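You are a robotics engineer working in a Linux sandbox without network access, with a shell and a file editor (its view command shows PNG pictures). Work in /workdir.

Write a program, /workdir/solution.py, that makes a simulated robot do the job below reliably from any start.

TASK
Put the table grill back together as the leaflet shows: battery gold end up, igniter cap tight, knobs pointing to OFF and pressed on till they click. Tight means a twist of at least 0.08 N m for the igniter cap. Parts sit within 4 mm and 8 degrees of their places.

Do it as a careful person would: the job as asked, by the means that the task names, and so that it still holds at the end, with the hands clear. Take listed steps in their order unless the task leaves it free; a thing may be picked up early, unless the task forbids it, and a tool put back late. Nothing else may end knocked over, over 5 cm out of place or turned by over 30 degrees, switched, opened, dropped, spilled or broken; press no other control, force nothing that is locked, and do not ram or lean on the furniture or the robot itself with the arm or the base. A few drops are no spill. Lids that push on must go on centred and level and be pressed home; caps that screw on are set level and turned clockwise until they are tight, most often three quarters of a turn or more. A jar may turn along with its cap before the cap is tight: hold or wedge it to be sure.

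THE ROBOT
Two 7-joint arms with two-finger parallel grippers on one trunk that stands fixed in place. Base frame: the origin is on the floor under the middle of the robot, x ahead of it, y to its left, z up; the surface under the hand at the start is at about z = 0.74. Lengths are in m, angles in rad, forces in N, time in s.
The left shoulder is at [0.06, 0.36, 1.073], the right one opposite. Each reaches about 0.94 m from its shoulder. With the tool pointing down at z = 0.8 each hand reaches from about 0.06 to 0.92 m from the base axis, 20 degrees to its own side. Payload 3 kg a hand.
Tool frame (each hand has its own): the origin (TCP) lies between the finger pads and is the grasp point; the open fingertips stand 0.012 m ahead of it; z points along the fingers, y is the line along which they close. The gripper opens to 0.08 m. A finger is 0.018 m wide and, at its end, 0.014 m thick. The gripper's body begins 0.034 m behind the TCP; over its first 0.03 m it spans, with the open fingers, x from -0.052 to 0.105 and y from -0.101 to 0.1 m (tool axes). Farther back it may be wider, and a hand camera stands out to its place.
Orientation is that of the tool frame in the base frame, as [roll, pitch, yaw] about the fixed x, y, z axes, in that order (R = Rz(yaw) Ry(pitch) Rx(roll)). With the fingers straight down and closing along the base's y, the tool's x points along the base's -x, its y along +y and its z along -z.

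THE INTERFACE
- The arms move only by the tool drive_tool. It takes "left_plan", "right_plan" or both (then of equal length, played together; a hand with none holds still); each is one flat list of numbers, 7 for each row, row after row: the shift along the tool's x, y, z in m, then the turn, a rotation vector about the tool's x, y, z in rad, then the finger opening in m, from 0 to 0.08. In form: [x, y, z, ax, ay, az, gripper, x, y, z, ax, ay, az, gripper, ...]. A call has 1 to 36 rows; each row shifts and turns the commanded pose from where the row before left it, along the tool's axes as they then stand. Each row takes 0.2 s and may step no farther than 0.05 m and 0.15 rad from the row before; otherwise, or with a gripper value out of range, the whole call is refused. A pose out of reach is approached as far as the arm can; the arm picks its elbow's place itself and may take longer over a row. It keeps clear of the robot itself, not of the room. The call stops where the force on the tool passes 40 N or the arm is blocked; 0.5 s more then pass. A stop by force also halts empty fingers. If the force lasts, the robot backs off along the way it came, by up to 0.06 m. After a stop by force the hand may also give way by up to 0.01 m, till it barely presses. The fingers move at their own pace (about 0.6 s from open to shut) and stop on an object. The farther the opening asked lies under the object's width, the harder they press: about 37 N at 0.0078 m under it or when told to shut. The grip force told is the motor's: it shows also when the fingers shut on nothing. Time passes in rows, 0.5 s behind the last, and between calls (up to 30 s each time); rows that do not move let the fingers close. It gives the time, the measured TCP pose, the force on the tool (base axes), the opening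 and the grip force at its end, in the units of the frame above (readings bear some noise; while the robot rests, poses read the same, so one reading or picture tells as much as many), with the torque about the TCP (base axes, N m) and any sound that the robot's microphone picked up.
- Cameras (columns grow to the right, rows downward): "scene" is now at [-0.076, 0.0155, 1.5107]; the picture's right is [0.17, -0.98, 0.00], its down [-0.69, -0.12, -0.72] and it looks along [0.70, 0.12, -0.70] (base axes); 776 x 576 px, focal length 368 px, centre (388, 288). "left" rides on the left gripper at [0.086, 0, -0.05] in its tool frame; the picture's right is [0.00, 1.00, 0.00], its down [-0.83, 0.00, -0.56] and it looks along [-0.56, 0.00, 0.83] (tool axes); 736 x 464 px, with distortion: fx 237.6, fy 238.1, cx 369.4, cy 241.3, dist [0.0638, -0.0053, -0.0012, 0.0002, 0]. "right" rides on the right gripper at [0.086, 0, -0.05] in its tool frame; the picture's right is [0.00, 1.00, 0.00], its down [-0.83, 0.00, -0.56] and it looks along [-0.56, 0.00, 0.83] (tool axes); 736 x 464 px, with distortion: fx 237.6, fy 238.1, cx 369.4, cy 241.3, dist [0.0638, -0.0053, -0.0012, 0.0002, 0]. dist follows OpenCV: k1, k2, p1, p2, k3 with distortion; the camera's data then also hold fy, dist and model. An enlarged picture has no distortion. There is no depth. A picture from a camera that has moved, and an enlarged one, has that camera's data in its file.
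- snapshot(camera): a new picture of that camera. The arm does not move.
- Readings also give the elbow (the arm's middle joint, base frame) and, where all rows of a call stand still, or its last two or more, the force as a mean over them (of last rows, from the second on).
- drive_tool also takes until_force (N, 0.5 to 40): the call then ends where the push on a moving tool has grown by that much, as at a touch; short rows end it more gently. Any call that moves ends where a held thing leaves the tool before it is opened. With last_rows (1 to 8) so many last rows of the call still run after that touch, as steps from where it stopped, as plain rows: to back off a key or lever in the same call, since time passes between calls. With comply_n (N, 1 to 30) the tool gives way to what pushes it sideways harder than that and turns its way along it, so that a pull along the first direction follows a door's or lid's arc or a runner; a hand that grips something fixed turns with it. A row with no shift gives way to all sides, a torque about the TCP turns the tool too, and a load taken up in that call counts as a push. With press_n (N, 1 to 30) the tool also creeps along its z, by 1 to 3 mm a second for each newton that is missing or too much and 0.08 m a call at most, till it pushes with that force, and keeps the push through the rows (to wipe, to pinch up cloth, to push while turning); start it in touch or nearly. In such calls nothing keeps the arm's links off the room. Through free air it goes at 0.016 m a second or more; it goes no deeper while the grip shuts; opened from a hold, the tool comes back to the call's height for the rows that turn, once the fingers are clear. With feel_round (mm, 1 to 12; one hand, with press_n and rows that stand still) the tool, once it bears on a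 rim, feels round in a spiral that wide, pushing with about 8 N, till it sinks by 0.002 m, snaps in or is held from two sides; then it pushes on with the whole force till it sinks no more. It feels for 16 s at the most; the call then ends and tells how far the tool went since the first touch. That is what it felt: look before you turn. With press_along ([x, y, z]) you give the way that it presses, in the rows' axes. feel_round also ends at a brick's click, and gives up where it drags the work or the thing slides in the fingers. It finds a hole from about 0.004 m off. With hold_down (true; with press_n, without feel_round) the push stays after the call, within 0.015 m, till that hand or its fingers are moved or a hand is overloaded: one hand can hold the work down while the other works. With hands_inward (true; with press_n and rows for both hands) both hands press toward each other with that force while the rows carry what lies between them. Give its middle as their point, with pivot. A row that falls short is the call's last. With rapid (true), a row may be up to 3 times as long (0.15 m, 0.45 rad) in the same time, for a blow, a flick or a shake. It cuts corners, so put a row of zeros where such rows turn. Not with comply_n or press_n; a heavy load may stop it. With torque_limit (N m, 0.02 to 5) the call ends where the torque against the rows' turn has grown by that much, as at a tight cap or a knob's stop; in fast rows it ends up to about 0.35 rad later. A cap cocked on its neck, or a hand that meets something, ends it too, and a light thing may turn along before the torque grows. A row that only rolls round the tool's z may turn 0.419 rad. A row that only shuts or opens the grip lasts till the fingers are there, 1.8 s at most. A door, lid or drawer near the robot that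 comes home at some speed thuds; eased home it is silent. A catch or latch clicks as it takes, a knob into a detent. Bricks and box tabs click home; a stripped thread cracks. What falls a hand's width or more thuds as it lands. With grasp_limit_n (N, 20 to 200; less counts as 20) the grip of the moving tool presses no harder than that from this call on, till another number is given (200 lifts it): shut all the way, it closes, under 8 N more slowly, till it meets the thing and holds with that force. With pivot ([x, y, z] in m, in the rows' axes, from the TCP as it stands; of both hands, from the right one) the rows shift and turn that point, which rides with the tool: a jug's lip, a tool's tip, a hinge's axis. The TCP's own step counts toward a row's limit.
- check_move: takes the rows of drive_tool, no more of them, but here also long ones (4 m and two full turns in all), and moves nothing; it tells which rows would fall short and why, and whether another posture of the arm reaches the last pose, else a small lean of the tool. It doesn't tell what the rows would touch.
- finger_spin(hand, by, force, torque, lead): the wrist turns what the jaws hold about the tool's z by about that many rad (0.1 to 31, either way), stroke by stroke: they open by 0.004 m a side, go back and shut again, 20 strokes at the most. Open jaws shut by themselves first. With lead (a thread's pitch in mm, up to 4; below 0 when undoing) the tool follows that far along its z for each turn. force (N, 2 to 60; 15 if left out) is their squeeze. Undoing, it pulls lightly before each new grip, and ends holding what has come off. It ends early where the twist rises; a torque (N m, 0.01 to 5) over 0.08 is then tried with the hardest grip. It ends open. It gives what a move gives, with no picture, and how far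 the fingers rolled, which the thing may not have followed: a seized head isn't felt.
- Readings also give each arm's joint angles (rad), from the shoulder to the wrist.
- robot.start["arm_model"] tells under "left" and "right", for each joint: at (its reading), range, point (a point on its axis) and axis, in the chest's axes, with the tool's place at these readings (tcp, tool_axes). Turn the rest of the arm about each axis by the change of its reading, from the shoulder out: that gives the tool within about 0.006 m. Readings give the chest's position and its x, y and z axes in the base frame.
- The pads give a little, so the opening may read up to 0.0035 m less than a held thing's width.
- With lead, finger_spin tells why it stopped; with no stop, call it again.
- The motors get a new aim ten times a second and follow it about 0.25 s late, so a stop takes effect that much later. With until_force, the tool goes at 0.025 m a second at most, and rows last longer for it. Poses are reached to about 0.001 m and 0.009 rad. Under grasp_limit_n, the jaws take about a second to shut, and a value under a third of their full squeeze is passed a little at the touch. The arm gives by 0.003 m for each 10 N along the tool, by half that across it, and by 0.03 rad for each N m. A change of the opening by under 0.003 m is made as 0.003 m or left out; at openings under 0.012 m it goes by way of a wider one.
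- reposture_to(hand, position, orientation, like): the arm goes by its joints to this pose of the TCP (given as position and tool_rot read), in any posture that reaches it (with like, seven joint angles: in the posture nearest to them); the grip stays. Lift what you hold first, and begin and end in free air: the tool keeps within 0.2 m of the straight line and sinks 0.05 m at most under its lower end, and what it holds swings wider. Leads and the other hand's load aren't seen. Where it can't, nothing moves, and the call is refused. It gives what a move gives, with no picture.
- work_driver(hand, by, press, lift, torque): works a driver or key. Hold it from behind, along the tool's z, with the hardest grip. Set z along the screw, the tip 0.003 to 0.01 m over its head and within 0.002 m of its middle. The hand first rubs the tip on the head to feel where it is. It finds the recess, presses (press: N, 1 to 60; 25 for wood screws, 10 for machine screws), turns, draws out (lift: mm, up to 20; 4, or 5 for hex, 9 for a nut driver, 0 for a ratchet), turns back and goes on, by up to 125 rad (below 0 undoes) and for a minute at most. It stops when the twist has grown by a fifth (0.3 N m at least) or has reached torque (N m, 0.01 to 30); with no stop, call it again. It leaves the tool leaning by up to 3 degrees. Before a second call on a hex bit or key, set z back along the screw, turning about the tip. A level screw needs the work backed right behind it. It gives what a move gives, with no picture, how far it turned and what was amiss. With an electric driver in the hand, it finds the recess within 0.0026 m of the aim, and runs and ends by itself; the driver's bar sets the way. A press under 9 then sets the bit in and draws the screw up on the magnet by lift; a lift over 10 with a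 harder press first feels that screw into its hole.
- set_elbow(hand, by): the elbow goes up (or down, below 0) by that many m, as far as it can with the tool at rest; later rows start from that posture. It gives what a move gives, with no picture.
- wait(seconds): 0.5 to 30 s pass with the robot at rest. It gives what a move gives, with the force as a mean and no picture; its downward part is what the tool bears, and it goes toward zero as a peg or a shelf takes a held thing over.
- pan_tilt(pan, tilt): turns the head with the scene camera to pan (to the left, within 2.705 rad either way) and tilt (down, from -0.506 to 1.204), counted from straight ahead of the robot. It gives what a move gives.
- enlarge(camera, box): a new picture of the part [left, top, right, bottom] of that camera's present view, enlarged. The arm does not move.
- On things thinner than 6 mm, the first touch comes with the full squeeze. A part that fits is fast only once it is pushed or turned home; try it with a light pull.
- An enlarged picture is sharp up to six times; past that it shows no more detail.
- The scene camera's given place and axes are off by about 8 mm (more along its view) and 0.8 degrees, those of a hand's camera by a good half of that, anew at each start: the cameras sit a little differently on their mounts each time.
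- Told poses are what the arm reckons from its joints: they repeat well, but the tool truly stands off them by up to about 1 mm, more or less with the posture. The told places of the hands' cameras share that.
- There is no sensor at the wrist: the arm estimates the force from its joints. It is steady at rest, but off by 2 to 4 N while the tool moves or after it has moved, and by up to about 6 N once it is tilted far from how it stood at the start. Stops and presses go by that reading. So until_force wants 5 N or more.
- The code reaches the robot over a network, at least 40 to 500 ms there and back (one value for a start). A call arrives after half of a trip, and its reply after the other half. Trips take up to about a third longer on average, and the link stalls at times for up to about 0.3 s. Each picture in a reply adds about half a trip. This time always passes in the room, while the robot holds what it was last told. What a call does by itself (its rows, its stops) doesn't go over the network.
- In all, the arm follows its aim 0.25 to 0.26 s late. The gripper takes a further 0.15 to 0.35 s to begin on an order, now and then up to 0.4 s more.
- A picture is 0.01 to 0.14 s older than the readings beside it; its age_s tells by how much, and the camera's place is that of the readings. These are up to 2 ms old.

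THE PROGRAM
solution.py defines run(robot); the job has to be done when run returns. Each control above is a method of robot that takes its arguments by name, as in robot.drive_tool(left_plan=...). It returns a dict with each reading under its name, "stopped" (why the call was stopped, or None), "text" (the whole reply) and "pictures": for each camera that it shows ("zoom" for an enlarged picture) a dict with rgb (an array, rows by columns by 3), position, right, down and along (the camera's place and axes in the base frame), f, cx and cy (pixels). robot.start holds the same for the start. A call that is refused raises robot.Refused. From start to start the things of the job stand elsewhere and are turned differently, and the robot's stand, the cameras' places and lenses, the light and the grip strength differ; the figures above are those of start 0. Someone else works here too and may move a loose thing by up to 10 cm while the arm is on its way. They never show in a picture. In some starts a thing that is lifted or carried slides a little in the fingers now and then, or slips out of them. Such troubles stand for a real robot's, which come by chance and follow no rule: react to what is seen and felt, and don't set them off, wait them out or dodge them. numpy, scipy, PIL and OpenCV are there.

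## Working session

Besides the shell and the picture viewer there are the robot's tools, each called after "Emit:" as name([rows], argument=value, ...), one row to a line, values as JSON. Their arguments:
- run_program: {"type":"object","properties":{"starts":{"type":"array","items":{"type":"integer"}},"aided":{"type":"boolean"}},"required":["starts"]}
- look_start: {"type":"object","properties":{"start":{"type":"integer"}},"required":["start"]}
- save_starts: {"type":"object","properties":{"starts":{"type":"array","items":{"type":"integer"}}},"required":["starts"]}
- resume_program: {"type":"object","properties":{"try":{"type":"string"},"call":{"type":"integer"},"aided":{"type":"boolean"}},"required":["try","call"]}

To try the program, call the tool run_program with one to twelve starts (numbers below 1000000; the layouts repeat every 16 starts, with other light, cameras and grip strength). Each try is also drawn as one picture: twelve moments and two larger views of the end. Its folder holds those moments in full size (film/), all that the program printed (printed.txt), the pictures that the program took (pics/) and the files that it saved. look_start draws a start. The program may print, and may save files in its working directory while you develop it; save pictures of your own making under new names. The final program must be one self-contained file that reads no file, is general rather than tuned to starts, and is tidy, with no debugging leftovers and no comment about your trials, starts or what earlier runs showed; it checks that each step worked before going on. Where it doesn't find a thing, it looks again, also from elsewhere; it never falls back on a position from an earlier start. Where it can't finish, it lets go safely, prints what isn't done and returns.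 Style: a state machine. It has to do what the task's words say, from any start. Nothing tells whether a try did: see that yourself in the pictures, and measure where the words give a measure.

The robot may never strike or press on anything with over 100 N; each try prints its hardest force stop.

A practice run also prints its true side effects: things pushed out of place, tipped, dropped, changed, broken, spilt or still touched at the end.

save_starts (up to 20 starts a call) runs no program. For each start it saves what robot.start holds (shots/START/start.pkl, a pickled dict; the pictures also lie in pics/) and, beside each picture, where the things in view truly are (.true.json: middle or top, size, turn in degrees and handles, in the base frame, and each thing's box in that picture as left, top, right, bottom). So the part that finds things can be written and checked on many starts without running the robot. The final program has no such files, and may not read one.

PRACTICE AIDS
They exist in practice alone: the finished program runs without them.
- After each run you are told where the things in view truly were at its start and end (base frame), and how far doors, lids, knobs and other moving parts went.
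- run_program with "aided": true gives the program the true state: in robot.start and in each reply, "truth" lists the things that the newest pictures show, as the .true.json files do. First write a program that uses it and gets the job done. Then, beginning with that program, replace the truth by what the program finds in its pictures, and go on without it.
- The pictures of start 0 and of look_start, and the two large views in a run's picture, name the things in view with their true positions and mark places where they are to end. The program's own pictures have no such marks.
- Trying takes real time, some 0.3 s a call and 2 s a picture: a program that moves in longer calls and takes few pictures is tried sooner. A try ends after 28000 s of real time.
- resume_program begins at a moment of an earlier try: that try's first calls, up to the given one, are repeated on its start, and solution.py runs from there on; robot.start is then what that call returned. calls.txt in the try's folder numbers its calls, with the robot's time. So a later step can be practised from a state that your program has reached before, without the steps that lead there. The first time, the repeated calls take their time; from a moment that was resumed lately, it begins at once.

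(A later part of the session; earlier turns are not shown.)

```bash
cd /workdir && cat src/10_geometry.py src/20_shapes.py src/25_kinds.py
```

```text
import functools
import itertools
import math
from dataclasses import dataclass, field, replace

import cv2
import numpy as np
from scipy import ndimage
from scipy.optimize import least_squares
from scipy.spatial.transform import Rotation

MM = 0.001
DEG = math.pi / 180
TABLE_Z = 0.74
TABLE, STEEL, BEIGE, BLUE, BLACK, GOLD, RED, GREEN, WOOD, OTHER, TAKEN = range(11)


# ---------------------------------------------------------------- frames

def frame(place=(0, 0, 0), yaw=0.0, pitch=0.0, roll=0.0):
    """A 4 x 4 pose."""
    pose = np.eye(4)
    pose[:3, :3] = Rotation.from_euler("xyz", [roll, pitch, yaw]).as_matrix()
    pose[:3, 3] = place
    return pose


def nudge(twist):
    """The pose of a shift (three numbers) and a rotation vector (three more)."""
    pose = np.eye(4)
    pose[:3, :3] = Rotation.from_rotvec(twist[3:]).as_matrix()
    pose[:3, 3] = twist[:3]
    return pose


def twist_of(pose):
    return np.r_[pose[:3, 3], Rotation.from_matrix(pose[:3, :3]).as_rotvec()]


def inv(pose):
    return np.linalg.inv(pose)


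def apply(pose, points):
    return np.asarray(points) @ pose[:3, :3].T + pose[:3, 3]


def shifted(pose, x=0.0, y=0.0, z=0.0):
    """The pose moved along the axes of the frame that it is given in."""
    moved = pose.copy()
    moved[:3, 3] += (x, y, z)
    return moved


def yaw_of(pose):
    return math.atan2(pose[1, 0], pose[0, 0])


def tilt_of(pose):
    return math.acos(np.clip(pose[2, 2], -1, 1))


def wrap(angle):
    return (angle + math.pi) % (2 * math.pi) - math.pi


def unit(vectors):
    return vectors / (np.linalg.norm(vectors, axis=-1, keepdims=True) + 1e-12)


def apart(a, b):
    """Distance and angle between two poses."""
    twist = twist_of(inv(a) @ b)
    return np.linalg.norm(twist[:3]), np.linalg.norm(twist[3:])


# ---------------------------------------------------------------- shapes (written in mm)

class Solid:
    """A convex body through a stack of outlines with equally many corners.

    traced says which edges pictures are matched with ("all", "top", "outline" or "none"), weight how much they count.
    """

    def __init__(self, rings, colour=STEEL, traced="all", weight=1.0):
        rings = np.array(rings, float) * MM
        self.colour, self.traced, self.weight, (self.levels, self.count) = colour, traced, weight, rings.shape[:2]
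        self.corners = rings.reshape(-1, 3)
        self.middle = self.corners.mean(0)
        self.radius = np.linalg.norm(self.corners - self.middle, axis=1).max()
        low, high = rings[:-1], rings[1:]
        sides = np.cross(np.roll(low, -1, 1) - high, np.roll(high, -1, 1) - low).reshape(-1, 3)
        ends = [np.cross(ring, np.roll(ring, -1, 0)).sum(0) for ring in rings[[0, -1]]]
        normals, anchors = unit(np.vstack([sides, ends])), np.vstack([*low, rings[0, 0], rings[-1, 0]])
        self.normals = normals * np.sign(((anchors - self.middle) * normals).sum(1))[:, None]
        self.offsets = (self.normals * anchors).sum(1)

    def edges(self):
        """Each traced edge as its two corners and its two faces."""
        n, top = self.count, self.levels - 1
        levels = {"none": [], "top": [top]}.get(self.traced, range(self.levels))
        for level, i in itertools.product(levels, range(n)):
            here = level * n + i
            yield here, level * n + (i + 1) % n, here - n if level else -2, here if level < top else -1
            if level < top:
                yield here, here + n, here, level * n + (i - 1) % n

    def surface(self, spacing):
        """Points all over the body, and the normals there."""
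        rings, n = self.corners.reshape(self.levels, self.count, 3), self.count
        patches = [(rings[level, [i, (i + 1) % n]], rings[level + 1, [i, (i + 1) % n]], level * n + i)
                   for level in range(self.levels - 1) for i in range(n)]
        patches += [(rings[level, [i, i + 1]], rings[level, [n - 1 - i, n - 2 - i]], face)
                    for level, face in ((0, -2), (-1, -1)) for i in range((n - 1) // 2)]
        points, normals = [], []
        for near, far, face in patches:
            rails = np.linspace(near, far, 1 + math.ceil(np.linalg.norm(far - near, axis=1).max() / spacing))
            width = np.linalg.norm(rails[:, 1] - rails[:, 0], axis=1).max()
            points.append(np.linspace(rails[:, 0], rails[:, 1], 1 + math.ceil(width / spacing)).reshape(-1, 3))
            normals.append(np.tile(self.normals[face], (len(points[-1]), 1)))
        points, normals = np.vstack(points), np.vstack(normals)
        kept = np.unique(np.rint(np.c_[points / (0.6 * spacing), normals]), axis=0, return_index=True)[1]
        return points[kept], normals[kept]

    def contains(self, points):
        return (points @ self.normals.T < self.offsets).all(1)

    def hides(self, points, eye):
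        """Which of the points lie behind this body, seen from the eye."""
        rays, hidden = eye - points, np.zeros(len(points), bool)
        near = np.linalg.norm(np.cross(unit(rays), self.middle - points), axis=1) < self.radius
        rate = rays[near] @ self.normals.T + 1e-15
        cross = (self.offsets - 0.08 * MM - points[near] @ self.normals.T) / rate
        enter = np.where(rate < 0, cross, 0).max(1, initial=0)
        hidden[near] = enter < np.where(rate > 0, cross, 1).min(1, initial=1)
        return hidden


def oblong(length, width, z, x=0.0, y=0.0, corner=0.0):
    """A level outline, with round corners if a radius is given."""
    points = []
    for quarter, (sx, sy) in enumerate([(1, 1), (-1, 1), (-1, -1), (1, -1)]):
        for angle in np.linspace(quarter, quarter + 1, 6 if corner else 1) * math.pi / 2:
            points.append([x + sx * (length / 2 - corner) + corner * math.cos(angle),
                           y + sy * (width / 2 - corner) + corner * math.sin(angle), z])
    return np.array(points)


def circle(radius, z, x=0.0, y=0.0, count=32):
    angles = np.arange(count) * 2 * math.pi / count
    return np.c_[x + radius * np.cos(angles), y + radius * np.sin(angles), np.full(count, z)]


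def box(x0, x1, y0, y1, z0, z1, colour=STEEL, traced="all"):
    return Solid([oblong(abs(x1 - x0), abs(y1 - y0), z, (x0 + x1) / 2, (y0 + y1) / 2) for z in (z0, z1)],
                 colour, traced)


def post(profile, colour=STEEL, traced="all", x=0.0, y=0.0, count=32):
    """An upright round body from pairs of radius and height."""
    return Solid([circle(radius, z, x, y, count) for radius, z in profile], colour, traced)


def rod(profile, y, z, count, weight):
    """A round body along x from pairs of radius and x."""
    return Solid([circle(radius, x, y, z, count)[:, [2, 0, 1]] for radius, x in profile], STEEL, "outline", weight)


class Shape:
    """A thing made of solids, with sample points along its edges."""

    def __init__(self, solids, spacing=1.5):
        self.solids = solids
        self.corners = np.vstack([solid.corners for solid in solids])
        rows, first = [], 0
        for number, solid in enumerate(solids):
            for a, b, face, other in solid.edges():
                n, m = solid.normals[face], solid.normals[other]
                sharp = n @ m < 0.9 and solid.traced != "outline"
                count = max(1, round(np.linalg.norm(solid.corners[a] - solid.corners[b]) / MM / spacing * solid.weight))
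                rows += [[first + a, first + b, (k + 0.5) / count, sharp, number, *n, *m] for k in range(count)]
            first += len(solid.corners)
        self.rows = np.array(rows).reshape(-1, 11)
        points, n, m = self.samples()[0], self.rows[:, 5:8], self.rows[:, 8:]
        free = np.ones(len(points), bool)
        for number, solid in enumerate(solids):
            for side in (n + m, n - m, m - n):
                free &= ~solid.contains(points + 0.15 * MM * unit(side)) | (self.rows[:, 4] == number)
        self.rows = self.rows[free]
        self.points, self.along = self.samples()
        self.low, self.high = self.corners.min(0), self.corners.max(0)
        self.middle = (self.low + self.high) / 2

    def samples(self):
        a, b = (self.corners[self.rows[:, k].astype(int)] for k in (0, 1))
        return a + (b - a) * self.rows[:, 2:3], unit(b - a)

    @functools.cache
    def surface(self, spacing):
        """Points all over the thing, with their normals and colours."""
        parts = [solid.surface(spacing) for solid in self.solids]
        colours = [np.full(len(points), solid.colour) for solid, (points, _) in zip(self.solids, parts)]
        return *map(np.vstack, zip(*parts)), np.concatenate(colours)

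    def hides(self, points, eye):
        hidden = np.zeros(len(points), bool)
        for solid in self.solids:
            hidden[~hidden] = solid.hides(points[~hidden], eye)
        return hidden

    def seen_from(self, eye):
        """The numbers of the samples that show as edges from there."""
        rays = unit(eye - self.points)
        a, b = (rays * self.rows[:, 5:8]).sum(1), (rays * self.rows[:, 8:]).sum(1)
        shown = (a * b < 0) | ((self.rows[:, 3] > 0) & (np.minimum(a, b) > 0.12))
        index = np.flatnonzero(shown & (np.abs((rays * self.along).sum(1)) < 0.96))
        return index[~self.hides(self.points[index], eye)]



# ---------------------------------------------------------------- the grill, its parts and the hand

PANEL_X, STEM_Y, BAY_X, BAY_Y, POCKET = -85.8, 76.0, 38.0, 56.6, 38.47


def chamfered(x0, x1, y0, y1, z0, z1, dx=0.0, dy=0.0, traced="all"):
    """A wall whose top is cut back by dx at the side x1 and by dy at the side y1."""
    cut_x, cut_y = x1 - math.copysign(dx, x1 - x0), y1 - math.copysign(dy, y1 - y0)
    return Solid([oblong(abs(x - x0), abs(y - y0), z, (x0 + x) / 2, (y0 + y) / 2)
                  for x, y, z in ((x1, y1, z0), (x1, y1, z1 - 3), (cut_x, cut_y, z1))], STEEL, traced)


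def grill_shape():
    """The origin lies on the table under the middle; x points to the back, where OFF is."""
    solids = [box(-121.5, -46, -115.2, 115.2, 10, 59.6, traced="top"),
              box(-46, 122, -115.9, 115.9, 10, 28, traced="none"),
              box(-11, 87, -21.3, 21.3, 28, 31.9, traced="top"),
              post([(11, 59.8), (11, 71.8)], BLACK, x=PANEL_X),
              post([(9.1, 71.8), (9.1, 72)], BLACK, "top", x=PANEL_X)]
    for side in (1, -1):
        y = side * STEM_Y
        solids += [chamfered(-46, 122, side * 115.9, side * 111.9, 28, 97, dy=1.7, traced="top"),
                   post([(8, 59.6), (8, 61)], BLACK, "top", PANEL_X, y),
                   post([(3.1, 61), (3.1, 69.6), (2.05, 71.6)], GOLD, "outline", PANEL_X, y, 16),
                   Solid([[[-68.5, y, z], [-63, y - 2.6, z], [-63, y + 2.6, z]] for z in (59.6, 59.9)], RED, "top")]
    for outer, wall, edge, notch in ((-46, -42, -31.9, 10.75), (122, 118, 107.9, 5.85)):
        solids += [chamfered(outer, wall, -115.9, 115.9, 28, 97, dx=1.7, traced="top"),
                   box(wall, edge, -17.9, 17.9, 82.1, 87.5), box(wall, edge, -1.4, 1.4, 87.5, 96, traced="none")]
        for side in (1, -1):
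            solids += [box(wall, edge, side * 93.9, side * 111.9, 82.1, 87.5)]
            solids += [chamfered(wall, edge, side * y0, side * y1, 28, top, dy=2) for y0, y1, top in (
                (26.7, 30.6, 62.5), (86.6, 82.6, 62.5), (30.6, BAY_Y - notch, 54.6), (82.6, BAY_Y + notch, 54.6))]
    return Shape(solids, 2.0)


def tray_shape():
    solids = [box(-78.5, 78.5, -25, 25, 0, 4, BLUE, "outline")]
    solids += [box(-78.5, 78.5, side * 21.7, side * 25, 4, 11.7, BLUE) for side in (1, -1)]
    return Shape(solids + [box(k * POCKET - 1.55, k * POCKET + 1.55, -21.7, 21.7, 4, 11.7, BLUE) for k in range(-2, 3)])


def briquette_shape():
    body = Solid([oblong(30, 37.5, 0), oblong(33, 40.8, 3.3), oblong(33, 40.8, 17.2), oblong(18.3, 24.5, 23.5)], BEIGE)
    return Shape([body] + [post([(1.8, 23.5), (1.8, 23.7)], BLACK, "top", x, y, 12)
                           for x in (4, -4) for y in (6, -6)], 1.0)


def grate_shape():
    """The handle is on the side -y."""
    solids = [box(-35, 35, -51.2, -45.8, 19.4, 33.4)]
    for end in (1, -1):
        solids += [box(end * 71.6, end * 78.4, -53.8, 53.8, 0, 5.8),
                   box(end * 30, end * 35, -51.2, -45.8, 6, 19.4, traced="none")]
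    return Shape(solids + [rod([(1.8, -72), (1.8, 72)], (k - 3.5) * 13.86, 5.1, 12, 0.3) for k in range(8)])


GRILL_SHAPE, TRAY_SHAPE, BRIQUETTE_SHAPE, GRATE_SHAPE = grill_shape(), tray_shape(), briquette_shape(), grate_shape()
LEAFLET_SHAPE = Shape([Solid([oblong(1, 420, 3), oblong(1, 420, 257, 159)], STEEL, "outline")], 4.0)
CUP_SHAPE = Shape([Solid([oblong(89.7, 35.8, z, corner=4.4) for z in (0, 21.6)], traced="top"),
                   Solid([oblong(86.8, 33.3, z, corner=3.1) for z in (21.6, 21.8)], traced="top")])
BURNER_SHAPE = Shape([box(-78.3, -56.6, -9.7, 9.7, 0, 20.6, GOLD), box(65.5, 78.4, -4.8, 4.8, 0, 14.6),
                      rod([(8.9, -56.6), (8.9, 60.5), (6.8, 65.5)], 0, 11.9, 24, 0.6)])
BATTERY_SHAPE = Shape([post([(7, 0), (7, 34.2)], GREEN, "outline"), post([(7, 34.5), (7, 49.2)], GOLD),
                       post([(2.6, 49.2), (2.6, 50.7)], count=16)], 1.0)
HOLDER_SHAPE = Shape([box(-22.4, 22.4, -22.4, 22.4, 0, 19.7, WOOD)])
CAP_SHAPE = Shape([post([(15.45, 0), (15.45, 25.8), (14, 28.9)], BLACK), post([(9, 29.1), (8.55, 32)], RED)], 1.0)
KNOB_SHAPE = Shape([post([(17, 0), (17, 11.6)], BLACK), box(1.9, 15.3, -2.15, 2.15, 27.2, 27.4, traced="top"),
                    Solid([oblong(31.4, 11, 11.6, corner=1), oblong(31.4, 11, 26.2, corner=1),
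                           oblong(29.4, 9, 27.2, corner=0.3)], BLACK, "outline")], 1.0)


@functools.cache
def hand_shape(opening):
    """The palm and the fingers at an opening (mm), in the tool's axes. Only the black pads are traced."""
    solids = [Solid([oblong(37, 200, -34), oblong(43, 203, -40), oblong(64, 204, -100)], traced="none")]
    for side in (1, -1):
        for colour, rings in ((BLACK, [(17.4, 0, 9.4, 9.9), (17.4, 0, 9.4, -5.3)]),
                              (STEEL, [(16.4, 9.9, 14, 9.9), (16.4, 9.9, 15.5, -5)]),
                              (STEEL, [(17.4, 8.2, 15.5, -5), (21, 17, 26, -23)]),
                              (STEEL, [(21, 17, 26, -23), (21, 17, 26, -34)])):
            solids.append(Solid([oblong(width, outer - inner, z, 0, side * (opening + inner + outer) / 2)
                                 for width, inner, outer, z in rings], colour, "all" if colour == BLACK else "none"))
    return Shape(solids, 1.0)


@functools.cache
def hand_hull(opening):
    """Points, with normals, on the room that the hand needs at an opening (mm)."""
    camera = [(95, -43), (113, -69), (87, -88), (68, -60)]
    finger = [(17.6, 0, 14.2, 13.4), (21, 4, 25.4, -23), (21, 4, 26, -34)]
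    parts = [Solid([oblong(width, outer - inner, z, 0, side * (opening + inner + outer) / 2)
                    for width, inner, outer, z in finger]).surface(3 * MM) for side in (1, -1)]
    parts += [solid.surface(6 * MM) for solid in (
        Solid([oblong(38, 203, -32.3), oblong(46, 206, -40), oblong(68, 208, -100)]), box(-55, -26, -21, 21, -82, -43),
        box(25, 80, -12, 12, -90, -64), Solid([[[x, y, z] for x, z in camera] for y in (-16, 16)]))]
    parts.append(post([(50, -100), (95, -118), (95, -165)], count=16).surface(15 * MM))
    return tuple(map(np.vstack, zip(*parts)))


# ---------------------------------------------------------------- how the parts are held and where they go

FINGERS_DOWN = np.diag([-1.0, 1.0, -1.0])
TIP = 12.4 * MM


def tool_pose(place, heading=0.0, roll=0.0, lean=0.0):
    """Fingers down and closing along y; then leant about that line (tips forward), rolled and turned."""
    pose = frame(place)
    pose[:3, :3] = Rotation.from_euler("ZXY", [heading, roll, -lean]).as_matrix() @ FINGERS_DOWN
    return pose


@dataclass(eq=False)
class Grip:
    pose: np.ndarray  # of the tool, in the part's axes
    width: float
    opening: float
    cost: float


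@dataclass(eq=False)
class Kind:
    name: str
    shape: Shape
    colour: int  # by which it is spotted
    turns: int = 1  # it is the same again after this share of a full turn
    grips: list = field(default_factory=list)
    tops: list = field(default_factory=list)  # spots (mm) by which fingertips can slide it along
    entry: float = 0.0  # this far over its seat it first meets its guides
    drop: float = 0.0  # it may be let go this far over its seat
    makeshifts: list = field(default_factory=list)  # grips for when none of the proper ones will do
    rests: list = field(default_factory=lambda: [np.eye(4)])  # how it can lie on the table, upright first

    def likes(self, pose):
        """The poses that are as good as this one."""
        return [pose @ frame(yaw=2 * math.pi * k / self.turns) for k in range(self.turns)]


@dataclass(eq=False)
class Thing:
    kind: Kind
    pose: np.ndarray


def corners_of(thing):
    return apply(thing.pose, thing.kind.shape.corners)


def bodies(things):
    return [(thing.kind.shape, thing.pose) for thing in things]


def grips(width, floor, yaws=(0,), offsets=(0,), leans=range(-35, 36, 5), y=0.0, balance=0.0, cost=0.0):
    """Grips across a width (mm) with the fingers' lowest corner at the height floor, offset along the part's x."""
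    made = []
    for yaw, offset, lean, gap in itertools.product(yaws, offsets, leans, (6, 3.5)):
        sine = math.sin(lean * DEG)
        tips = frame([offset * MM, y * MM, 0], yaw * DEG) @ tool_pose(
            [8 * sine * MM, 0, (floor + 9 * abs(sine)) * MM], lean=lean * DEG)
        made.append(Grip(tips @ frame([0, 0, -TIP]), width * MM, max(width + 2 * gap, 13) * MM,
                         cost + (lean / 30) ** 2 + ((offset - balance) / 45) ** 2 + 0.4 * (gap < 6)))
    return made


def rolled(upright, height, angle):
    """The same grips, also rolled both ways round a tube that lies along x at that height (mm)."""
    axis = frame([0, 0, height * MM])
    return [Grip(axis @ frame(roll=roll) @ inv(axis) @ grip.pose, grip.width, grip.opening, grip.cost + abs(roll))
            for grip in upright for roll in (0, angle * DEG, -angle * DEG)]


STEEP = (-55, -50, -45, -40, 40, 45, 50, 55)
GRILL = Kind("grill", GRILL_SHAPE, STEEL)
LEAFLET = Kind("leaflet", LEAFLET_SHAPE, STEEL)
HOLDER = Kind("battery holder", HOLDER_SHAPE, WOOD, 4)
CUP = Kind("grease cup", CUP_SHAPE, STEEL, 2, grips(35.8, 8, offsets=range(-30, 31, 10)), [], 4 * MM, 12 * MM,
           rolled(grips(41, 12, offsets=(-38, -30, 30, 38)), 15, 12))
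BURNER = Kind("burner", BURNER_SHAPE, GOLD, 1,
              rolled(grips(17.9, 6.5, (0, 180), range(-42, 29, 14), balance=-10), 11.3, 8), [], 23 * MM, 19 * MM,
              grips(19.4, 6, (0, 180), (-66,)))
TRAY = Kind("tray", TRAY_SHAPE, BLUE, 2, grips(49.8, 2, offsets=range(-60, 61, 15)),
            [(k * POCKET, 0, 4) for k in (-1.5, -0.5, 0.5, 1.5)], 8 * MM, 6 * MM)
BRIQUETTE = Kind("briquette", BRIQUETTE_SHAPE, BEIGE, 2,
                 grips(40.9, 7, offsets=(-8, 0, 8)) + grips(33.1, 7, (90,), cost=0.5), [], 8 * MM, 4.5 * MM,
                 [grip for yaw in range(0, 180, 10)
                  for grip in grips(np.abs(frame(yaw=yaw * DEG)[0, :2]) @ (40.9, 33.1), 7, (yaw,), cost=0.5)])
GRATE = Kind("grate", GRATE_SHAPE, STEEL, 1, grips(5.2, 17, (0, 180), range(-24, 25, 12), y=-48.6),
             [(0, 14, 7.1), (55, 14, 7.1), (-55, 14, 7.1)], 10 * MM, 2 * MM)
BATTERY = Kind("battery", BATTERY_SHAPE, GOLD, 24, grips(14, 37), [], 39 * MM, 15 * MM, [], [frame([0, 0, 4 * MM])])
CAP = Kind("igniter cap", CAP_SHAPE, BLACK, 24, grips(30.9, 13), [], 11 * MM)
KNOB = Kind("knob", KNOB_SHAPE, BLACK, 1, grips(11, 13, (0, 180)), [], 10 * MM, 0,
            grips(34, 2.5, range(0, 360, 15), cost=0.5))
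RAKE_GRIPS = [grip for grip in grips(5.2, 17, (0, 180), (-24, 24), range(-50, 51, 5), y=-48.6)
              if grip.pose[0, 2] * np.sign(grip.pose[0, 3]) < -0.2]


@dataclass(eq=False)
class Seat:
    kind: Kind
    pose: np.ndarray  # in the axes of the grill, or of the part on the seat that it lies in
    within: "Seat" = None
    thing: Thing = None


def leaflet_seats():
    """Every part's place, in the order of the leaflet's steps."""
    def seat(kind, x, y, z, yaw=0.0, within=None):
        return Seat(kind, frame(np.array([x, y, z]) * MM, yaw), within)

    trays = [seat(TRAY, BAY_X, y, 54.8) for y in (BAY_Y, -BAY_Y)]
    return [seat(CUP, BAY_X, 0, 28), seat(BURNER, BAY_X, BAY_Y, 31), seat(BURNER, BAY_X, -BAY_Y, 31), *trays,
            *[seat(BRIQUETTE, (k - 1.5) * POCKET, 0, 4, within=tray) for tray in trays for k in range(4)],
            seat(GRATE, BAY_X, BAY_Y, 87.8, math.pi), seat(GRATE, BAY_X, -BAY_Y, 87.8),
            seat(BATTERY, PANEL_X, 0, 33.5), seat(CAP, PANEL_X, 0, 60),
            seat(KNOB, PANEL_X, STEM_Y, 61.5), seat(KNOB, PANEL_X, -STEM_Y, 61.5)]
```

```bash
cd /workdir && cat src/30_vision.py src/35_finder.py
```

```text
# ---------------------------------------------------------------- pictures

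class View:
    """An enlarged picture (they have no distortion), the pose of its camera, and the hand that blocks part of it."""

    def __init__(self, picture, mount=np.eye(4)):
        self.rgb, self.hand, self.blockers = np.asarray(picture["rgb"]), None, []
        self.f, self.centre = picture["f"], np.array([picture["cx"], picture["cy"]]) - 0.5
        self.size = np.array(self.rgb.shape[1::-1])
        self.told = camera_pose(picture)
        self.pose = self.told @ mount
        self.tone = cv2.GaussianBlur(np.log(self.rgb.astype(np.float32) + 25), (0, 0), 1.0)

    def edge_gaps(self):
        """For each of eight directions, how far each pixel lies from an edge that faces that way."""
        dx, dy = (cv2.Sobel(self.tone, cv2.CV_32F, *order, scale=500) for order in ((1, 0), (0, 1)))
        strongest = (dx ** 2 + dy ** 2).argmax(2)[..., None]
        dx, dy = (np.take_along_axis(slope, strongest, 2)[..., 0] for slope in (dx, dy))
        edges = cv2.Canny(dx.astype(np.int16), dy.astype(np.int16), 50, 90, L2gradient=True) > 0
        sector = np.arctan2(dy, dx) * 8 / math.pi
        return np.array([cv2.distanceTransform(np.uint8(~edges | (np.abs((sector - k + 4) % 8 - 4) > 1.1)),
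                                               cv2.DIST_L2, 3) for k in range(8)])

    def project(self, points):
        local = apply(inv(self.pose), points)
        return self.centre + self.f * local[..., :2] / np.maximum(local[..., 2:], 1e-3)

    def inside(self, pixels, border=0):
        return ((pixels > border) & (pixels < self.size - 1 - border)).all(-1)

    def ground(self, pixels, z):
        """Where the rays through these pixels meet the height z."""
        pixels = np.atleast_2d(pixels)
        rays = np.c_[(pixels - self.centre) / self.f, np.ones(len(pixels))] @ self.pose[:3, :3].T
        return self.pose[:3, 3] + rays * ((z - self.pose[2, 3]) / np.minimum(rays[:, 2:], -1e-3))

    def scale(self, points):
        """Pixels per metre at a point, or at each of several."""
        return self.f / np.maximum(apply(inv(self.pose), points)[..., 2], 0.02)


def camera_pose(picture):
    pose = np.eye(4)
    pose[:3, :3] = Rotation.from_matrix(np.array([picture[k] for k in ("right", "down", "along")]).T).as_matrix()
    pose[:3, 3] = picture["position"]
    return pose


class Trace:
    """The visible edge samples of a shape in a view, to be matched with the picture's edges."""

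    def __init__(self, view, shape, pose, blockers=(), most=900):
        self.view, eye = view, view.pose[:3, 3]
        index = shape.seen_from(apply(inv(pose), eye))
        index = index[view.inside(view.project(apply(pose, shape.points[index])), 4)]
        for other, place in [*blockers, *view.blockers]:
            points = apply(inv(place) @ pose, shape.points[index])
            index = index[~other.hides(points, apply(inv(place), eye))]
        self.index = index[np.linspace(0, len(index) - 1, min(most, len(index))).astype(int)]
        self.points, self.along = shape.points[self.index], shape.along[self.index]
        self.scale = view.scale(apply(pose, self.points))

    def scan(self, pose, reach):
        """Contrast peaks across each edge, up to reach pixels to both sides."""
        self.pixels = self.view.project(apply(pose, self.points))
        tangent = unit(self.view.project(apply(pose, self.points + MM * self.along)) - self.pixels)
        self.normal = tangent[:, ::-1] * [1, -1]
        steps, profile = np.arange(-math.ceil(reach) - 2, math.ceil(reach) + 3), 0
        for slide in (-3, -1, 1, 3):
            spots = (self.pixels + slide * tangent)[:, None] + steps[:, None] * self.normal[:, None]
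            profile = profile + cv2.remap(self.view.tone, spots.astype(np.float32), None, cv2.INTER_LINEAR,
                                          borderMode=cv2.BORDER_REPLICATE) / 4
        slope = np.linalg.norm(np.gradient(profile, axis=1), axis=2)
        before, after = np.roll(slope, 1, 1), np.roll(slope, -1, 1)
        peak = (slope > before) & (slope >= after)
        peak[:, [0, -1]] = False
        self.fine = steps + np.where(peak, 0.5 * (after - before) / (2 * slope - before - after + 1e-9), 0)
        self.peaks = np.where(peak, slope ** 2 / (slope ** 2 + 0.035 ** 2), 0)

    def match(self, pose, reach):
        """Ties each sample to the likeliest edge of the picture within reach (m)."""
        reach = np.maximum(reach * self.scale, 2.0)[:, None]
        self.scan(pose, reach.max())
        best = (self.peaks * np.exp(-2 * (self.fine / reach) ** 2)).argmax(1)
        rows = np.arange(len(best))
        self.weight = self.peaks[rows, best]
        self.found = self.pixels + self.fine[rows, best][:, None] * self.normal

    def misses(self, pose):
        """How far (m) each sample lies from the edge that it is tied to."""
        return ((self.view.project(apply(pose, self.points)) - self.found) * self.normal).sum(1) / self.scale

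    def hits(self, pose):
        """Which of the samples lie on a clear edge."""
        limit = np.maximum(0.4 * MM, 1.2 / self.scale)
        self.match(pose, 2 * limit)
        return (np.abs(self.misses(pose)) < limit) & (self.weight > 0.2)

    def linearise(self, pose, nudged, size):
        """Notes how the samples move toward each of some poses, a small share (size) of the way out."""
        self.scan(pose, 0)
        self.rates = np.array([self.view.project(apply(other, self.points)) - self.pixels for other in nudged]) / size
        return (self.rates * self.normal).sum(2)

    def scores(self, grid, blur):
        """How near to edges the samples lie, for each mix (a row of the grid) of those moves."""
        sector = np.rint(np.arctan2(*self.normal.T[::-1]) * 8 / math.pi).astype(int) % 8
        u, v = (np.clip(self.pixels[:, k] + grid @ self.rates[..., k] + 0.5, 0, self.view.size[k] - 1).astype(int)
                for k in (0, 1))
        return np.exp(-0.5 * (self.view.edge_gaps[sector, v, u] / blur) ** 2).sum(1)


def traces_of(views, shape, pose, blockers, most):
    traces = [Trace(view, shape, pose, blockers, most // len(views)) for view in views]
    return [trace for trace in traces if len(trace.index) >= 25]


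def search(traces, pose, pivot, spans):
    """The best pose within some shifts and turns (spans, along the axes of the pivot frame), coarse to fine."""
    def moved(twist):
        return pivot @ nudge(twist) @ inv(pivot) @ pose

    axes = np.diag(spans)[spans > 0]
    across = np.hstack([trace.linearise(pose, [moved(1e-3 * axis) for axis in axes], 1e-3) for trace in traces])
    sweeps = np.sqrt(np.mean(across ** 2, axis=1)) + 1e-6
    step = finest = max(0.3 * MM * max(trace.scale.mean() for trace in traces), 0.8)
    while np.prod(2 * np.ceil(sweeps / step) + 1) > 16000:
        step *= 1.15
    counts = np.ceil(sweeps / step).astype(int)
    grid, cell = np.array(list(itertools.product(*[np.linspace(-1, 1, 2 * n + 1) for n in counts]))), 1 / counts
    while True:
        scores = sum(trace.scores(grid, 0.6 * (step + finest)) for trace in traces) / across.shape[1]
        grid = grid[np.argsort(0.01 * (grid ** 2).sum(1) - scores)[:40]]
        if step <= finest:
            return moved(grid[0] @ axes)
        step, cell = step / 2, cell / 2
        around = np.array(list(itertools.product((-1, 0, 1), repeat=len(axes)))) * cell
        grid = np.unique((grid[:, None] + around).reshape(-1, len(axes)).round(6), axis=0)


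def settle(views, shape, pose, guess, play, blockers, pivot):
    """Draws a pose onto the nearest edges, held to the guess by springs as soft as the play."""
    def moved(values):
        return pivot @ nudge(values @ np.diag(play)[play > 0]) @ inv(pivot) @ guess

    def misses(pose):
        return np.concatenate([trace.misses(pose) for trace in traces])

    values = twist_of(inv(pivot) @ pose @ inv(guess) @ pivot)[play > 0] / play[play > 0]
    traces, springs = traces_of(views, shape, pose, blockers, 900), np.eye(len(values))
    if not traces:
        return pose, 0.0
    for reach in (1.4 * MM, 0.9 * MM, 0.6 * MM):
        for trace in traces:
            trace.match(pose, reach)
        weight, scale = np.hstack([(trace.weight, trace.scale) for trace in traces])
        blur = np.maximum(reach / 4, 0.6 / scale)
        for _ in range(4):
            now = misses(pose)
            rates = np.array([misses(moved(values + 0.01 * axis)) - now for axis in springs]) / 0.01
            pulls = rates * weight / (1 + (now / blur) ** 2) / (4 * blur) ** 2
            values = values - np.linalg.solve(pulls @ rates.T + springs, pulls @ now + values)
            pose = moved(values)
    return pose, float(np.concatenate([trace.hits(pose) for trace in traces]).mean())


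def likeliest(fits):
    """Of fits in the order of how likely they were beforehand, a later one wins only if it is clearly better."""
    return functools.reduce(lambda best, other: other if other[1] > best[1] + 0.05 else best, fits)


def fit(views, shape, guess, spans, slack=np.zeros(6), blockers=(), pivot=None):
    """Fits a shape to some pictures. Returns the pose and the share of its edges that were found.

    spans are the shifts and turns that are searched; slack is the play left in the other directions.
    """
    spans, pose = np.array(spans, float), guess
    pivot = frame(apply(guess, shape.middle)) if pivot is None else pivot
    for part in (1, 0.2) if spans[3:].max() > 0.1 else (1,):
        traces = traces_of(views, shape, pose, blockers, 300)
        if not traces:
            return guess, 0.0
        pose = search(traces, pose, pose @ inv(guess) @ pivot, part * spans)
    play = np.maximum(spans, slack)
    return likeliest([settle(views, shape, guess, guess, np.minimum(play, [MM] * 3 + [0.02] * 3), blockers, pivot),
                      settle(views, shape, pose, guess, play, blockers, pivot)])


# ---------------------------------------------------------------- spotting things by their colours

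# Logarithms of red / green, green / blue and green, less those of the table: the mean and the spread.
HUES = np.array([[[0.00, 0.00, -0.05], [0.08, 0.05, 0.45]],  # TABLE
                 [[-0.42, -0.13, 0.45], [0.08, 0.05, 0.42]],  # STEEL
                 [[-0.36, -0.01, 0.60], [0.07, 0.04, 0.35]],  # BEIGE
                 [[-0.60, -0.35, -0.45], [0.12, 0.07, 0.35]],  # BLUE
                 [[-0.33, -0.14, -0.85], [0.16, 0.06, 0.30]],  # BLACK
                 [[-0.05, 0.78, -0.10], [0.22, 0.20, 0.50]],  # GOLD
                 [[0.57, -0.07, -0.40], [0.18, 0.08, 0.35]],  # RED
                 [[-0.85, 0.22, -0.30], [0.20, 0.10, 0.35]],  # GREEN
                 [[-0.17, 0.22, 0.00], [0.08, 0.06, 0.35]]], np.float32)  # WOOD


def hues_of(rgb):
    tone = np.log(rgb.astype(np.float32) + 12)
    return np.dstack([tone[..., 0] - tone[..., 1], tone[..., 1] - tone[..., 2], tone[..., 1]])


class Chart:
    """A reduced copy of a view, with the odds of each colour at each pixel."""

    def __init__(self, view, zoom=0.5):
        self.view, self.zoom = view, zoom
        hues = hues_of(cv2.resize(view.rgb, None, fx=zoom, fy=zoom, interpolation=cv2.INTER_AREA))
        wood = (np.abs(hues[..., 0] - 0.48) < 0.2) & (np.abs(hues[..., 1] - 0.14) < 0.17)
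        hues -= np.median(hues[wood], axis=0) if wood.mean() > 0.03 else (0.45, 0.15, 4.6)
        odds = np.array([(1 + (((hues - mean) / spread) ** 2).sum(2) / 6) ** -5 for mean, spread in HUES])
        self.odds = odds / (odds.sum(0) + 2e-5)
        self.open = np.ones(hues.shape[:2], np.float32)

    def project(self, points):
        return (self.view.project(points) + 0.5) * self.zoom - 0.5

    def ground(self, pixels, z):
        return self.view.ground((np.asarray(pixels) + 0.5) / self.zoom - 0.5, z)

    def paint(self, canvas, shape, pose, corner=(0, 0)):
        eye = apply(inv(pose), self.view.pose[:3, 3])
        for solid in sorted(shape.solids, key=lambda solid: -np.linalg.norm(solid.middle - eye) - solid.radius):
            pixels = np.clip(self.project(apply(pose, solid.corners)) - corner, -9999, 9999)
            cv2.fillConvexPoly(canvas, cv2.convexHull(np.int32(8 * pixels)), solid.colour, shift=3)
        return canvas

    def cover(self, shape, pose, rim=2):
        """Marks the pixels of a known thing as explained."""
        drawn = self.paint(np.zeros(self.open.shape, np.uint8), shape, pose)
        self.open[cv2.dilate(drawn, None, iterations=rim) > 0] = 0

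    def confine(self, outline):
        """Marks all pixels beyond the table as explained."""
        rows, columns = np.indices(self.open.shape)
        places = self.ground(np.c_[columns.ravel(), rows.ravel()], TABLE_Z)[:, :2]
        for a, b in zip(outline, np.roll(outline, -1, 0)):
            across = (b - a)[::-1] * [1, -1]
            self.open *= ((places - a) @ across * ((outline.mean(0) - a) @ across) > 0).reshape(self.open.shape)

    def match(self, shape, pose, reach):
        """Shifts a pose by up to reach (m) to where the colours agree best. Returns it with its score."""
        middle = apply(pose, shape.middle)
        scale = self.view.scale(middle) * self.zoom
        rim, reach = max(2, round(4 * MM * scale)), round(reach * scale)
        pixels = self.project(apply(pose, shape.corners))
        low, high = np.floor(pixels.min(0)).astype(int) - rim, np.ceil(pixels.max(0)).astype(int) + rim
        if (high - low > 2 * self.view.size * self.zoom).any():
            return pose, 0.0
        drawn = self.paint(np.zeros((high - low)[::-1], np.uint8), shape, pose, low)
        halo = (cv2.dilate(drawn, None, iterations=rim) > 0) & (drawn == 0)

        def under(layer, mask):
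            window = cv2.warpAffine(layer * self.open, np.c_[np.eye(2), reach - low], tuple(high - low + 2 * reach))
            return cv2.matchTemplate(window, mask.astype(np.float32), cv2.TM_CCORR)

        def mean(layer, mask):
            return under(layer, mask) / (0.9 * under(1, mask) + 0.1 * mask.sum() + 1e-3)

        colours, areas = np.unique(drawn[drawn > 0], return_counts=True)
        scores = sum(share * mean(0.6 * self.odds[colour] + 0.4 * (1 - self.odds[TABLE]), drawn == colour)
                     for colour, share in zip(colours, np.sqrt(areas) / np.sqrt(areas).sum()))
        scores -= 0.7 * mean(0.6 * self.odds[colours[areas.argmax()]] + 0.4 * (1 - self.odds[TABLE]), halo)
        _, score, _, shift = cv2.minMaxLoc(scores)
        return shifted(pose, *self.ground(self.project(middle) + shift - reach, middle[2])[0] - middle), score

    def table_outline(self):
        """The table's top, as a polygon in the base frame."""
        mask = cv2.morphologyEx(np.uint8(self.odds[TABLE] > 0.7), cv2.MORPH_OPEN, np.ones((5, 5)))
        contour = max(cv2.findContours(mask, cv2.RETR_EXTERNAL, cv2.CHAIN_APPROX_SIMPLE)[0], key=cv2.contourArea)
        corners = cv2.approxPolyDP(cv2.convexHull(contour), 1.5, True)[:, 0]
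        top, underside = (np.float32(self.ground(corners, z)[:, :2]) for z in (TABLE_Z, TABLE_Z - 0.03))
        return cv2.intersectConvexConvex(top, underside)[1].reshape(-1, 2)


def within(outline, place):
    """How far a place lies inside a polygon."""
    return cv2.pointPolygonTest(outline, (float(place[0]), float(place[1])), True)


def identify(chart, kind, pixel, blockers, rests, spans):
    """The best pose of a kind whose spotting colour shows at a pixel: its worth, the pose, and its two scores."""
    points, _, colours = kind.shape.surface(6 * MM)
    mark = points[colours == kind.colour]
    reach = 0.3 * np.ptp(mark, axis=0).max() + 5 * MM
    pitch = min(0.35, 14 * MM / np.ptp(points, axis=0).max()) if kind.shape.high[2] < 0.08 else 0.2
    trials = []
    for rest in rests:
        sweep = 2 * math.pi / (kind.turns if abs(rest[2, 2]) > 0.99 else 1)
        for yaw in np.linspace(0, sweep, math.ceil(sweep / pitch), endpoint=False):
            pose = frame([0, 0, TABLE_Z], yaw) @ rest
            anchor = apply(pose, mark.mean(0))
            trials.append(chart.match(kind.shape, shifted(pose, *chart.ground(pixel, anchor[2])[0] - anchor), reach))
    trials.sort(key=lambda trial: -trial[1])
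    if trials[0][1] < 0.3:
        return 0.0, None, 0.0, 0.0

    def refined(pose, wide):
        turn = 0 if kind.turns > 4 and abs(pose[2, 2]) > 0.99 else pitch
        pose, support = fit([chart.view], kind.shape, pose, [*wide * np.array(spans), 0, 0, turn], blockers=blockers)
        score = chart.match(kind.shape, pose, 0)[1]
        return score + support, pose, score, support

    results = [refined(pose, 1) for pose, score in trials[:4] if score > trials[0][1] - 0.12]
    best = max(results, key=lambda result: result[0])[1]
    results += [refined(best @ frame(yaw=yaw), 2) for yaw in ((0, math.pi) if kind.turns == 1 else (0,))]
    return max(results, key=lambda result: result[0])


def spot(chart, wanted, known, outline, spans=(0.006, 0.006, 0), tipped=False):
    """Finds things of the wanted kinds (a list with repeats) among the unexplained pixels of a chart."""
    found, wanted = [], list(wanted)
    chart.confine(outline)
    for thing in known:
        chart.cover(thing.kind.shape, thing.pose)
    scale = chart.view.scale(chart.view.ground(chart.view.size / 2, TABLE_Z)[0]) * chart.zoom
    for colour in (BLUE, GOLD, WOOD, BEIGE, BLACK, STEEL):
        untried = np.ones_like(chart.open)
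        for _ in range(len(wanted) + 6):
            kinds = [kind for kind in dict.fromkeys(wanted) if kind.colour == colour]
            if not kinds:
                break
            size = min(min((kind.shape.high - kind.shape.low)[:2]) for kind in kinds) * scale
            density = cv2.GaussianBlur(chart.odds[colour] * chart.open, (0, 0), 0.3 * size) * untried
            _, peak, _, pixel = cv2.minMaxLoc(density)
            if peak < 0.2:
                break
            blockers = [(thing.kind.shape, thing.pose) for thing in known + found]
            results = {kind: identify(chart, kind, pixel, blockers, kind.rests if tipped else kind.rests[:1], spans)
                       for kind in kinds}
            kind = max(kinds, key=lambda kind: results[kind][0])
            worth, pose, score, support = results[kind]
            LOG.append((kind.name, round(peak, 2), round(score, 2), round(support, 2), pose is not None and pose[:2, 3].round(3).tolist()))  #DEV
            if worth < 1.2 or support < 0.6:
                cv2.circle(untried, pixel, round(0.6 * size), 0, -1)
                continue
            chart.cover(kind.shape, pose)
            if chart.view.inside(chart.view.project(apply(pose, kind.shape.points))).mean() > 0.9:
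                found.append(Thing(kind, pose))
                found[-1].log = LOG.pop()  #DEV
                wanted.remove(kind)
    return found
LOG=[]  #DEV
```

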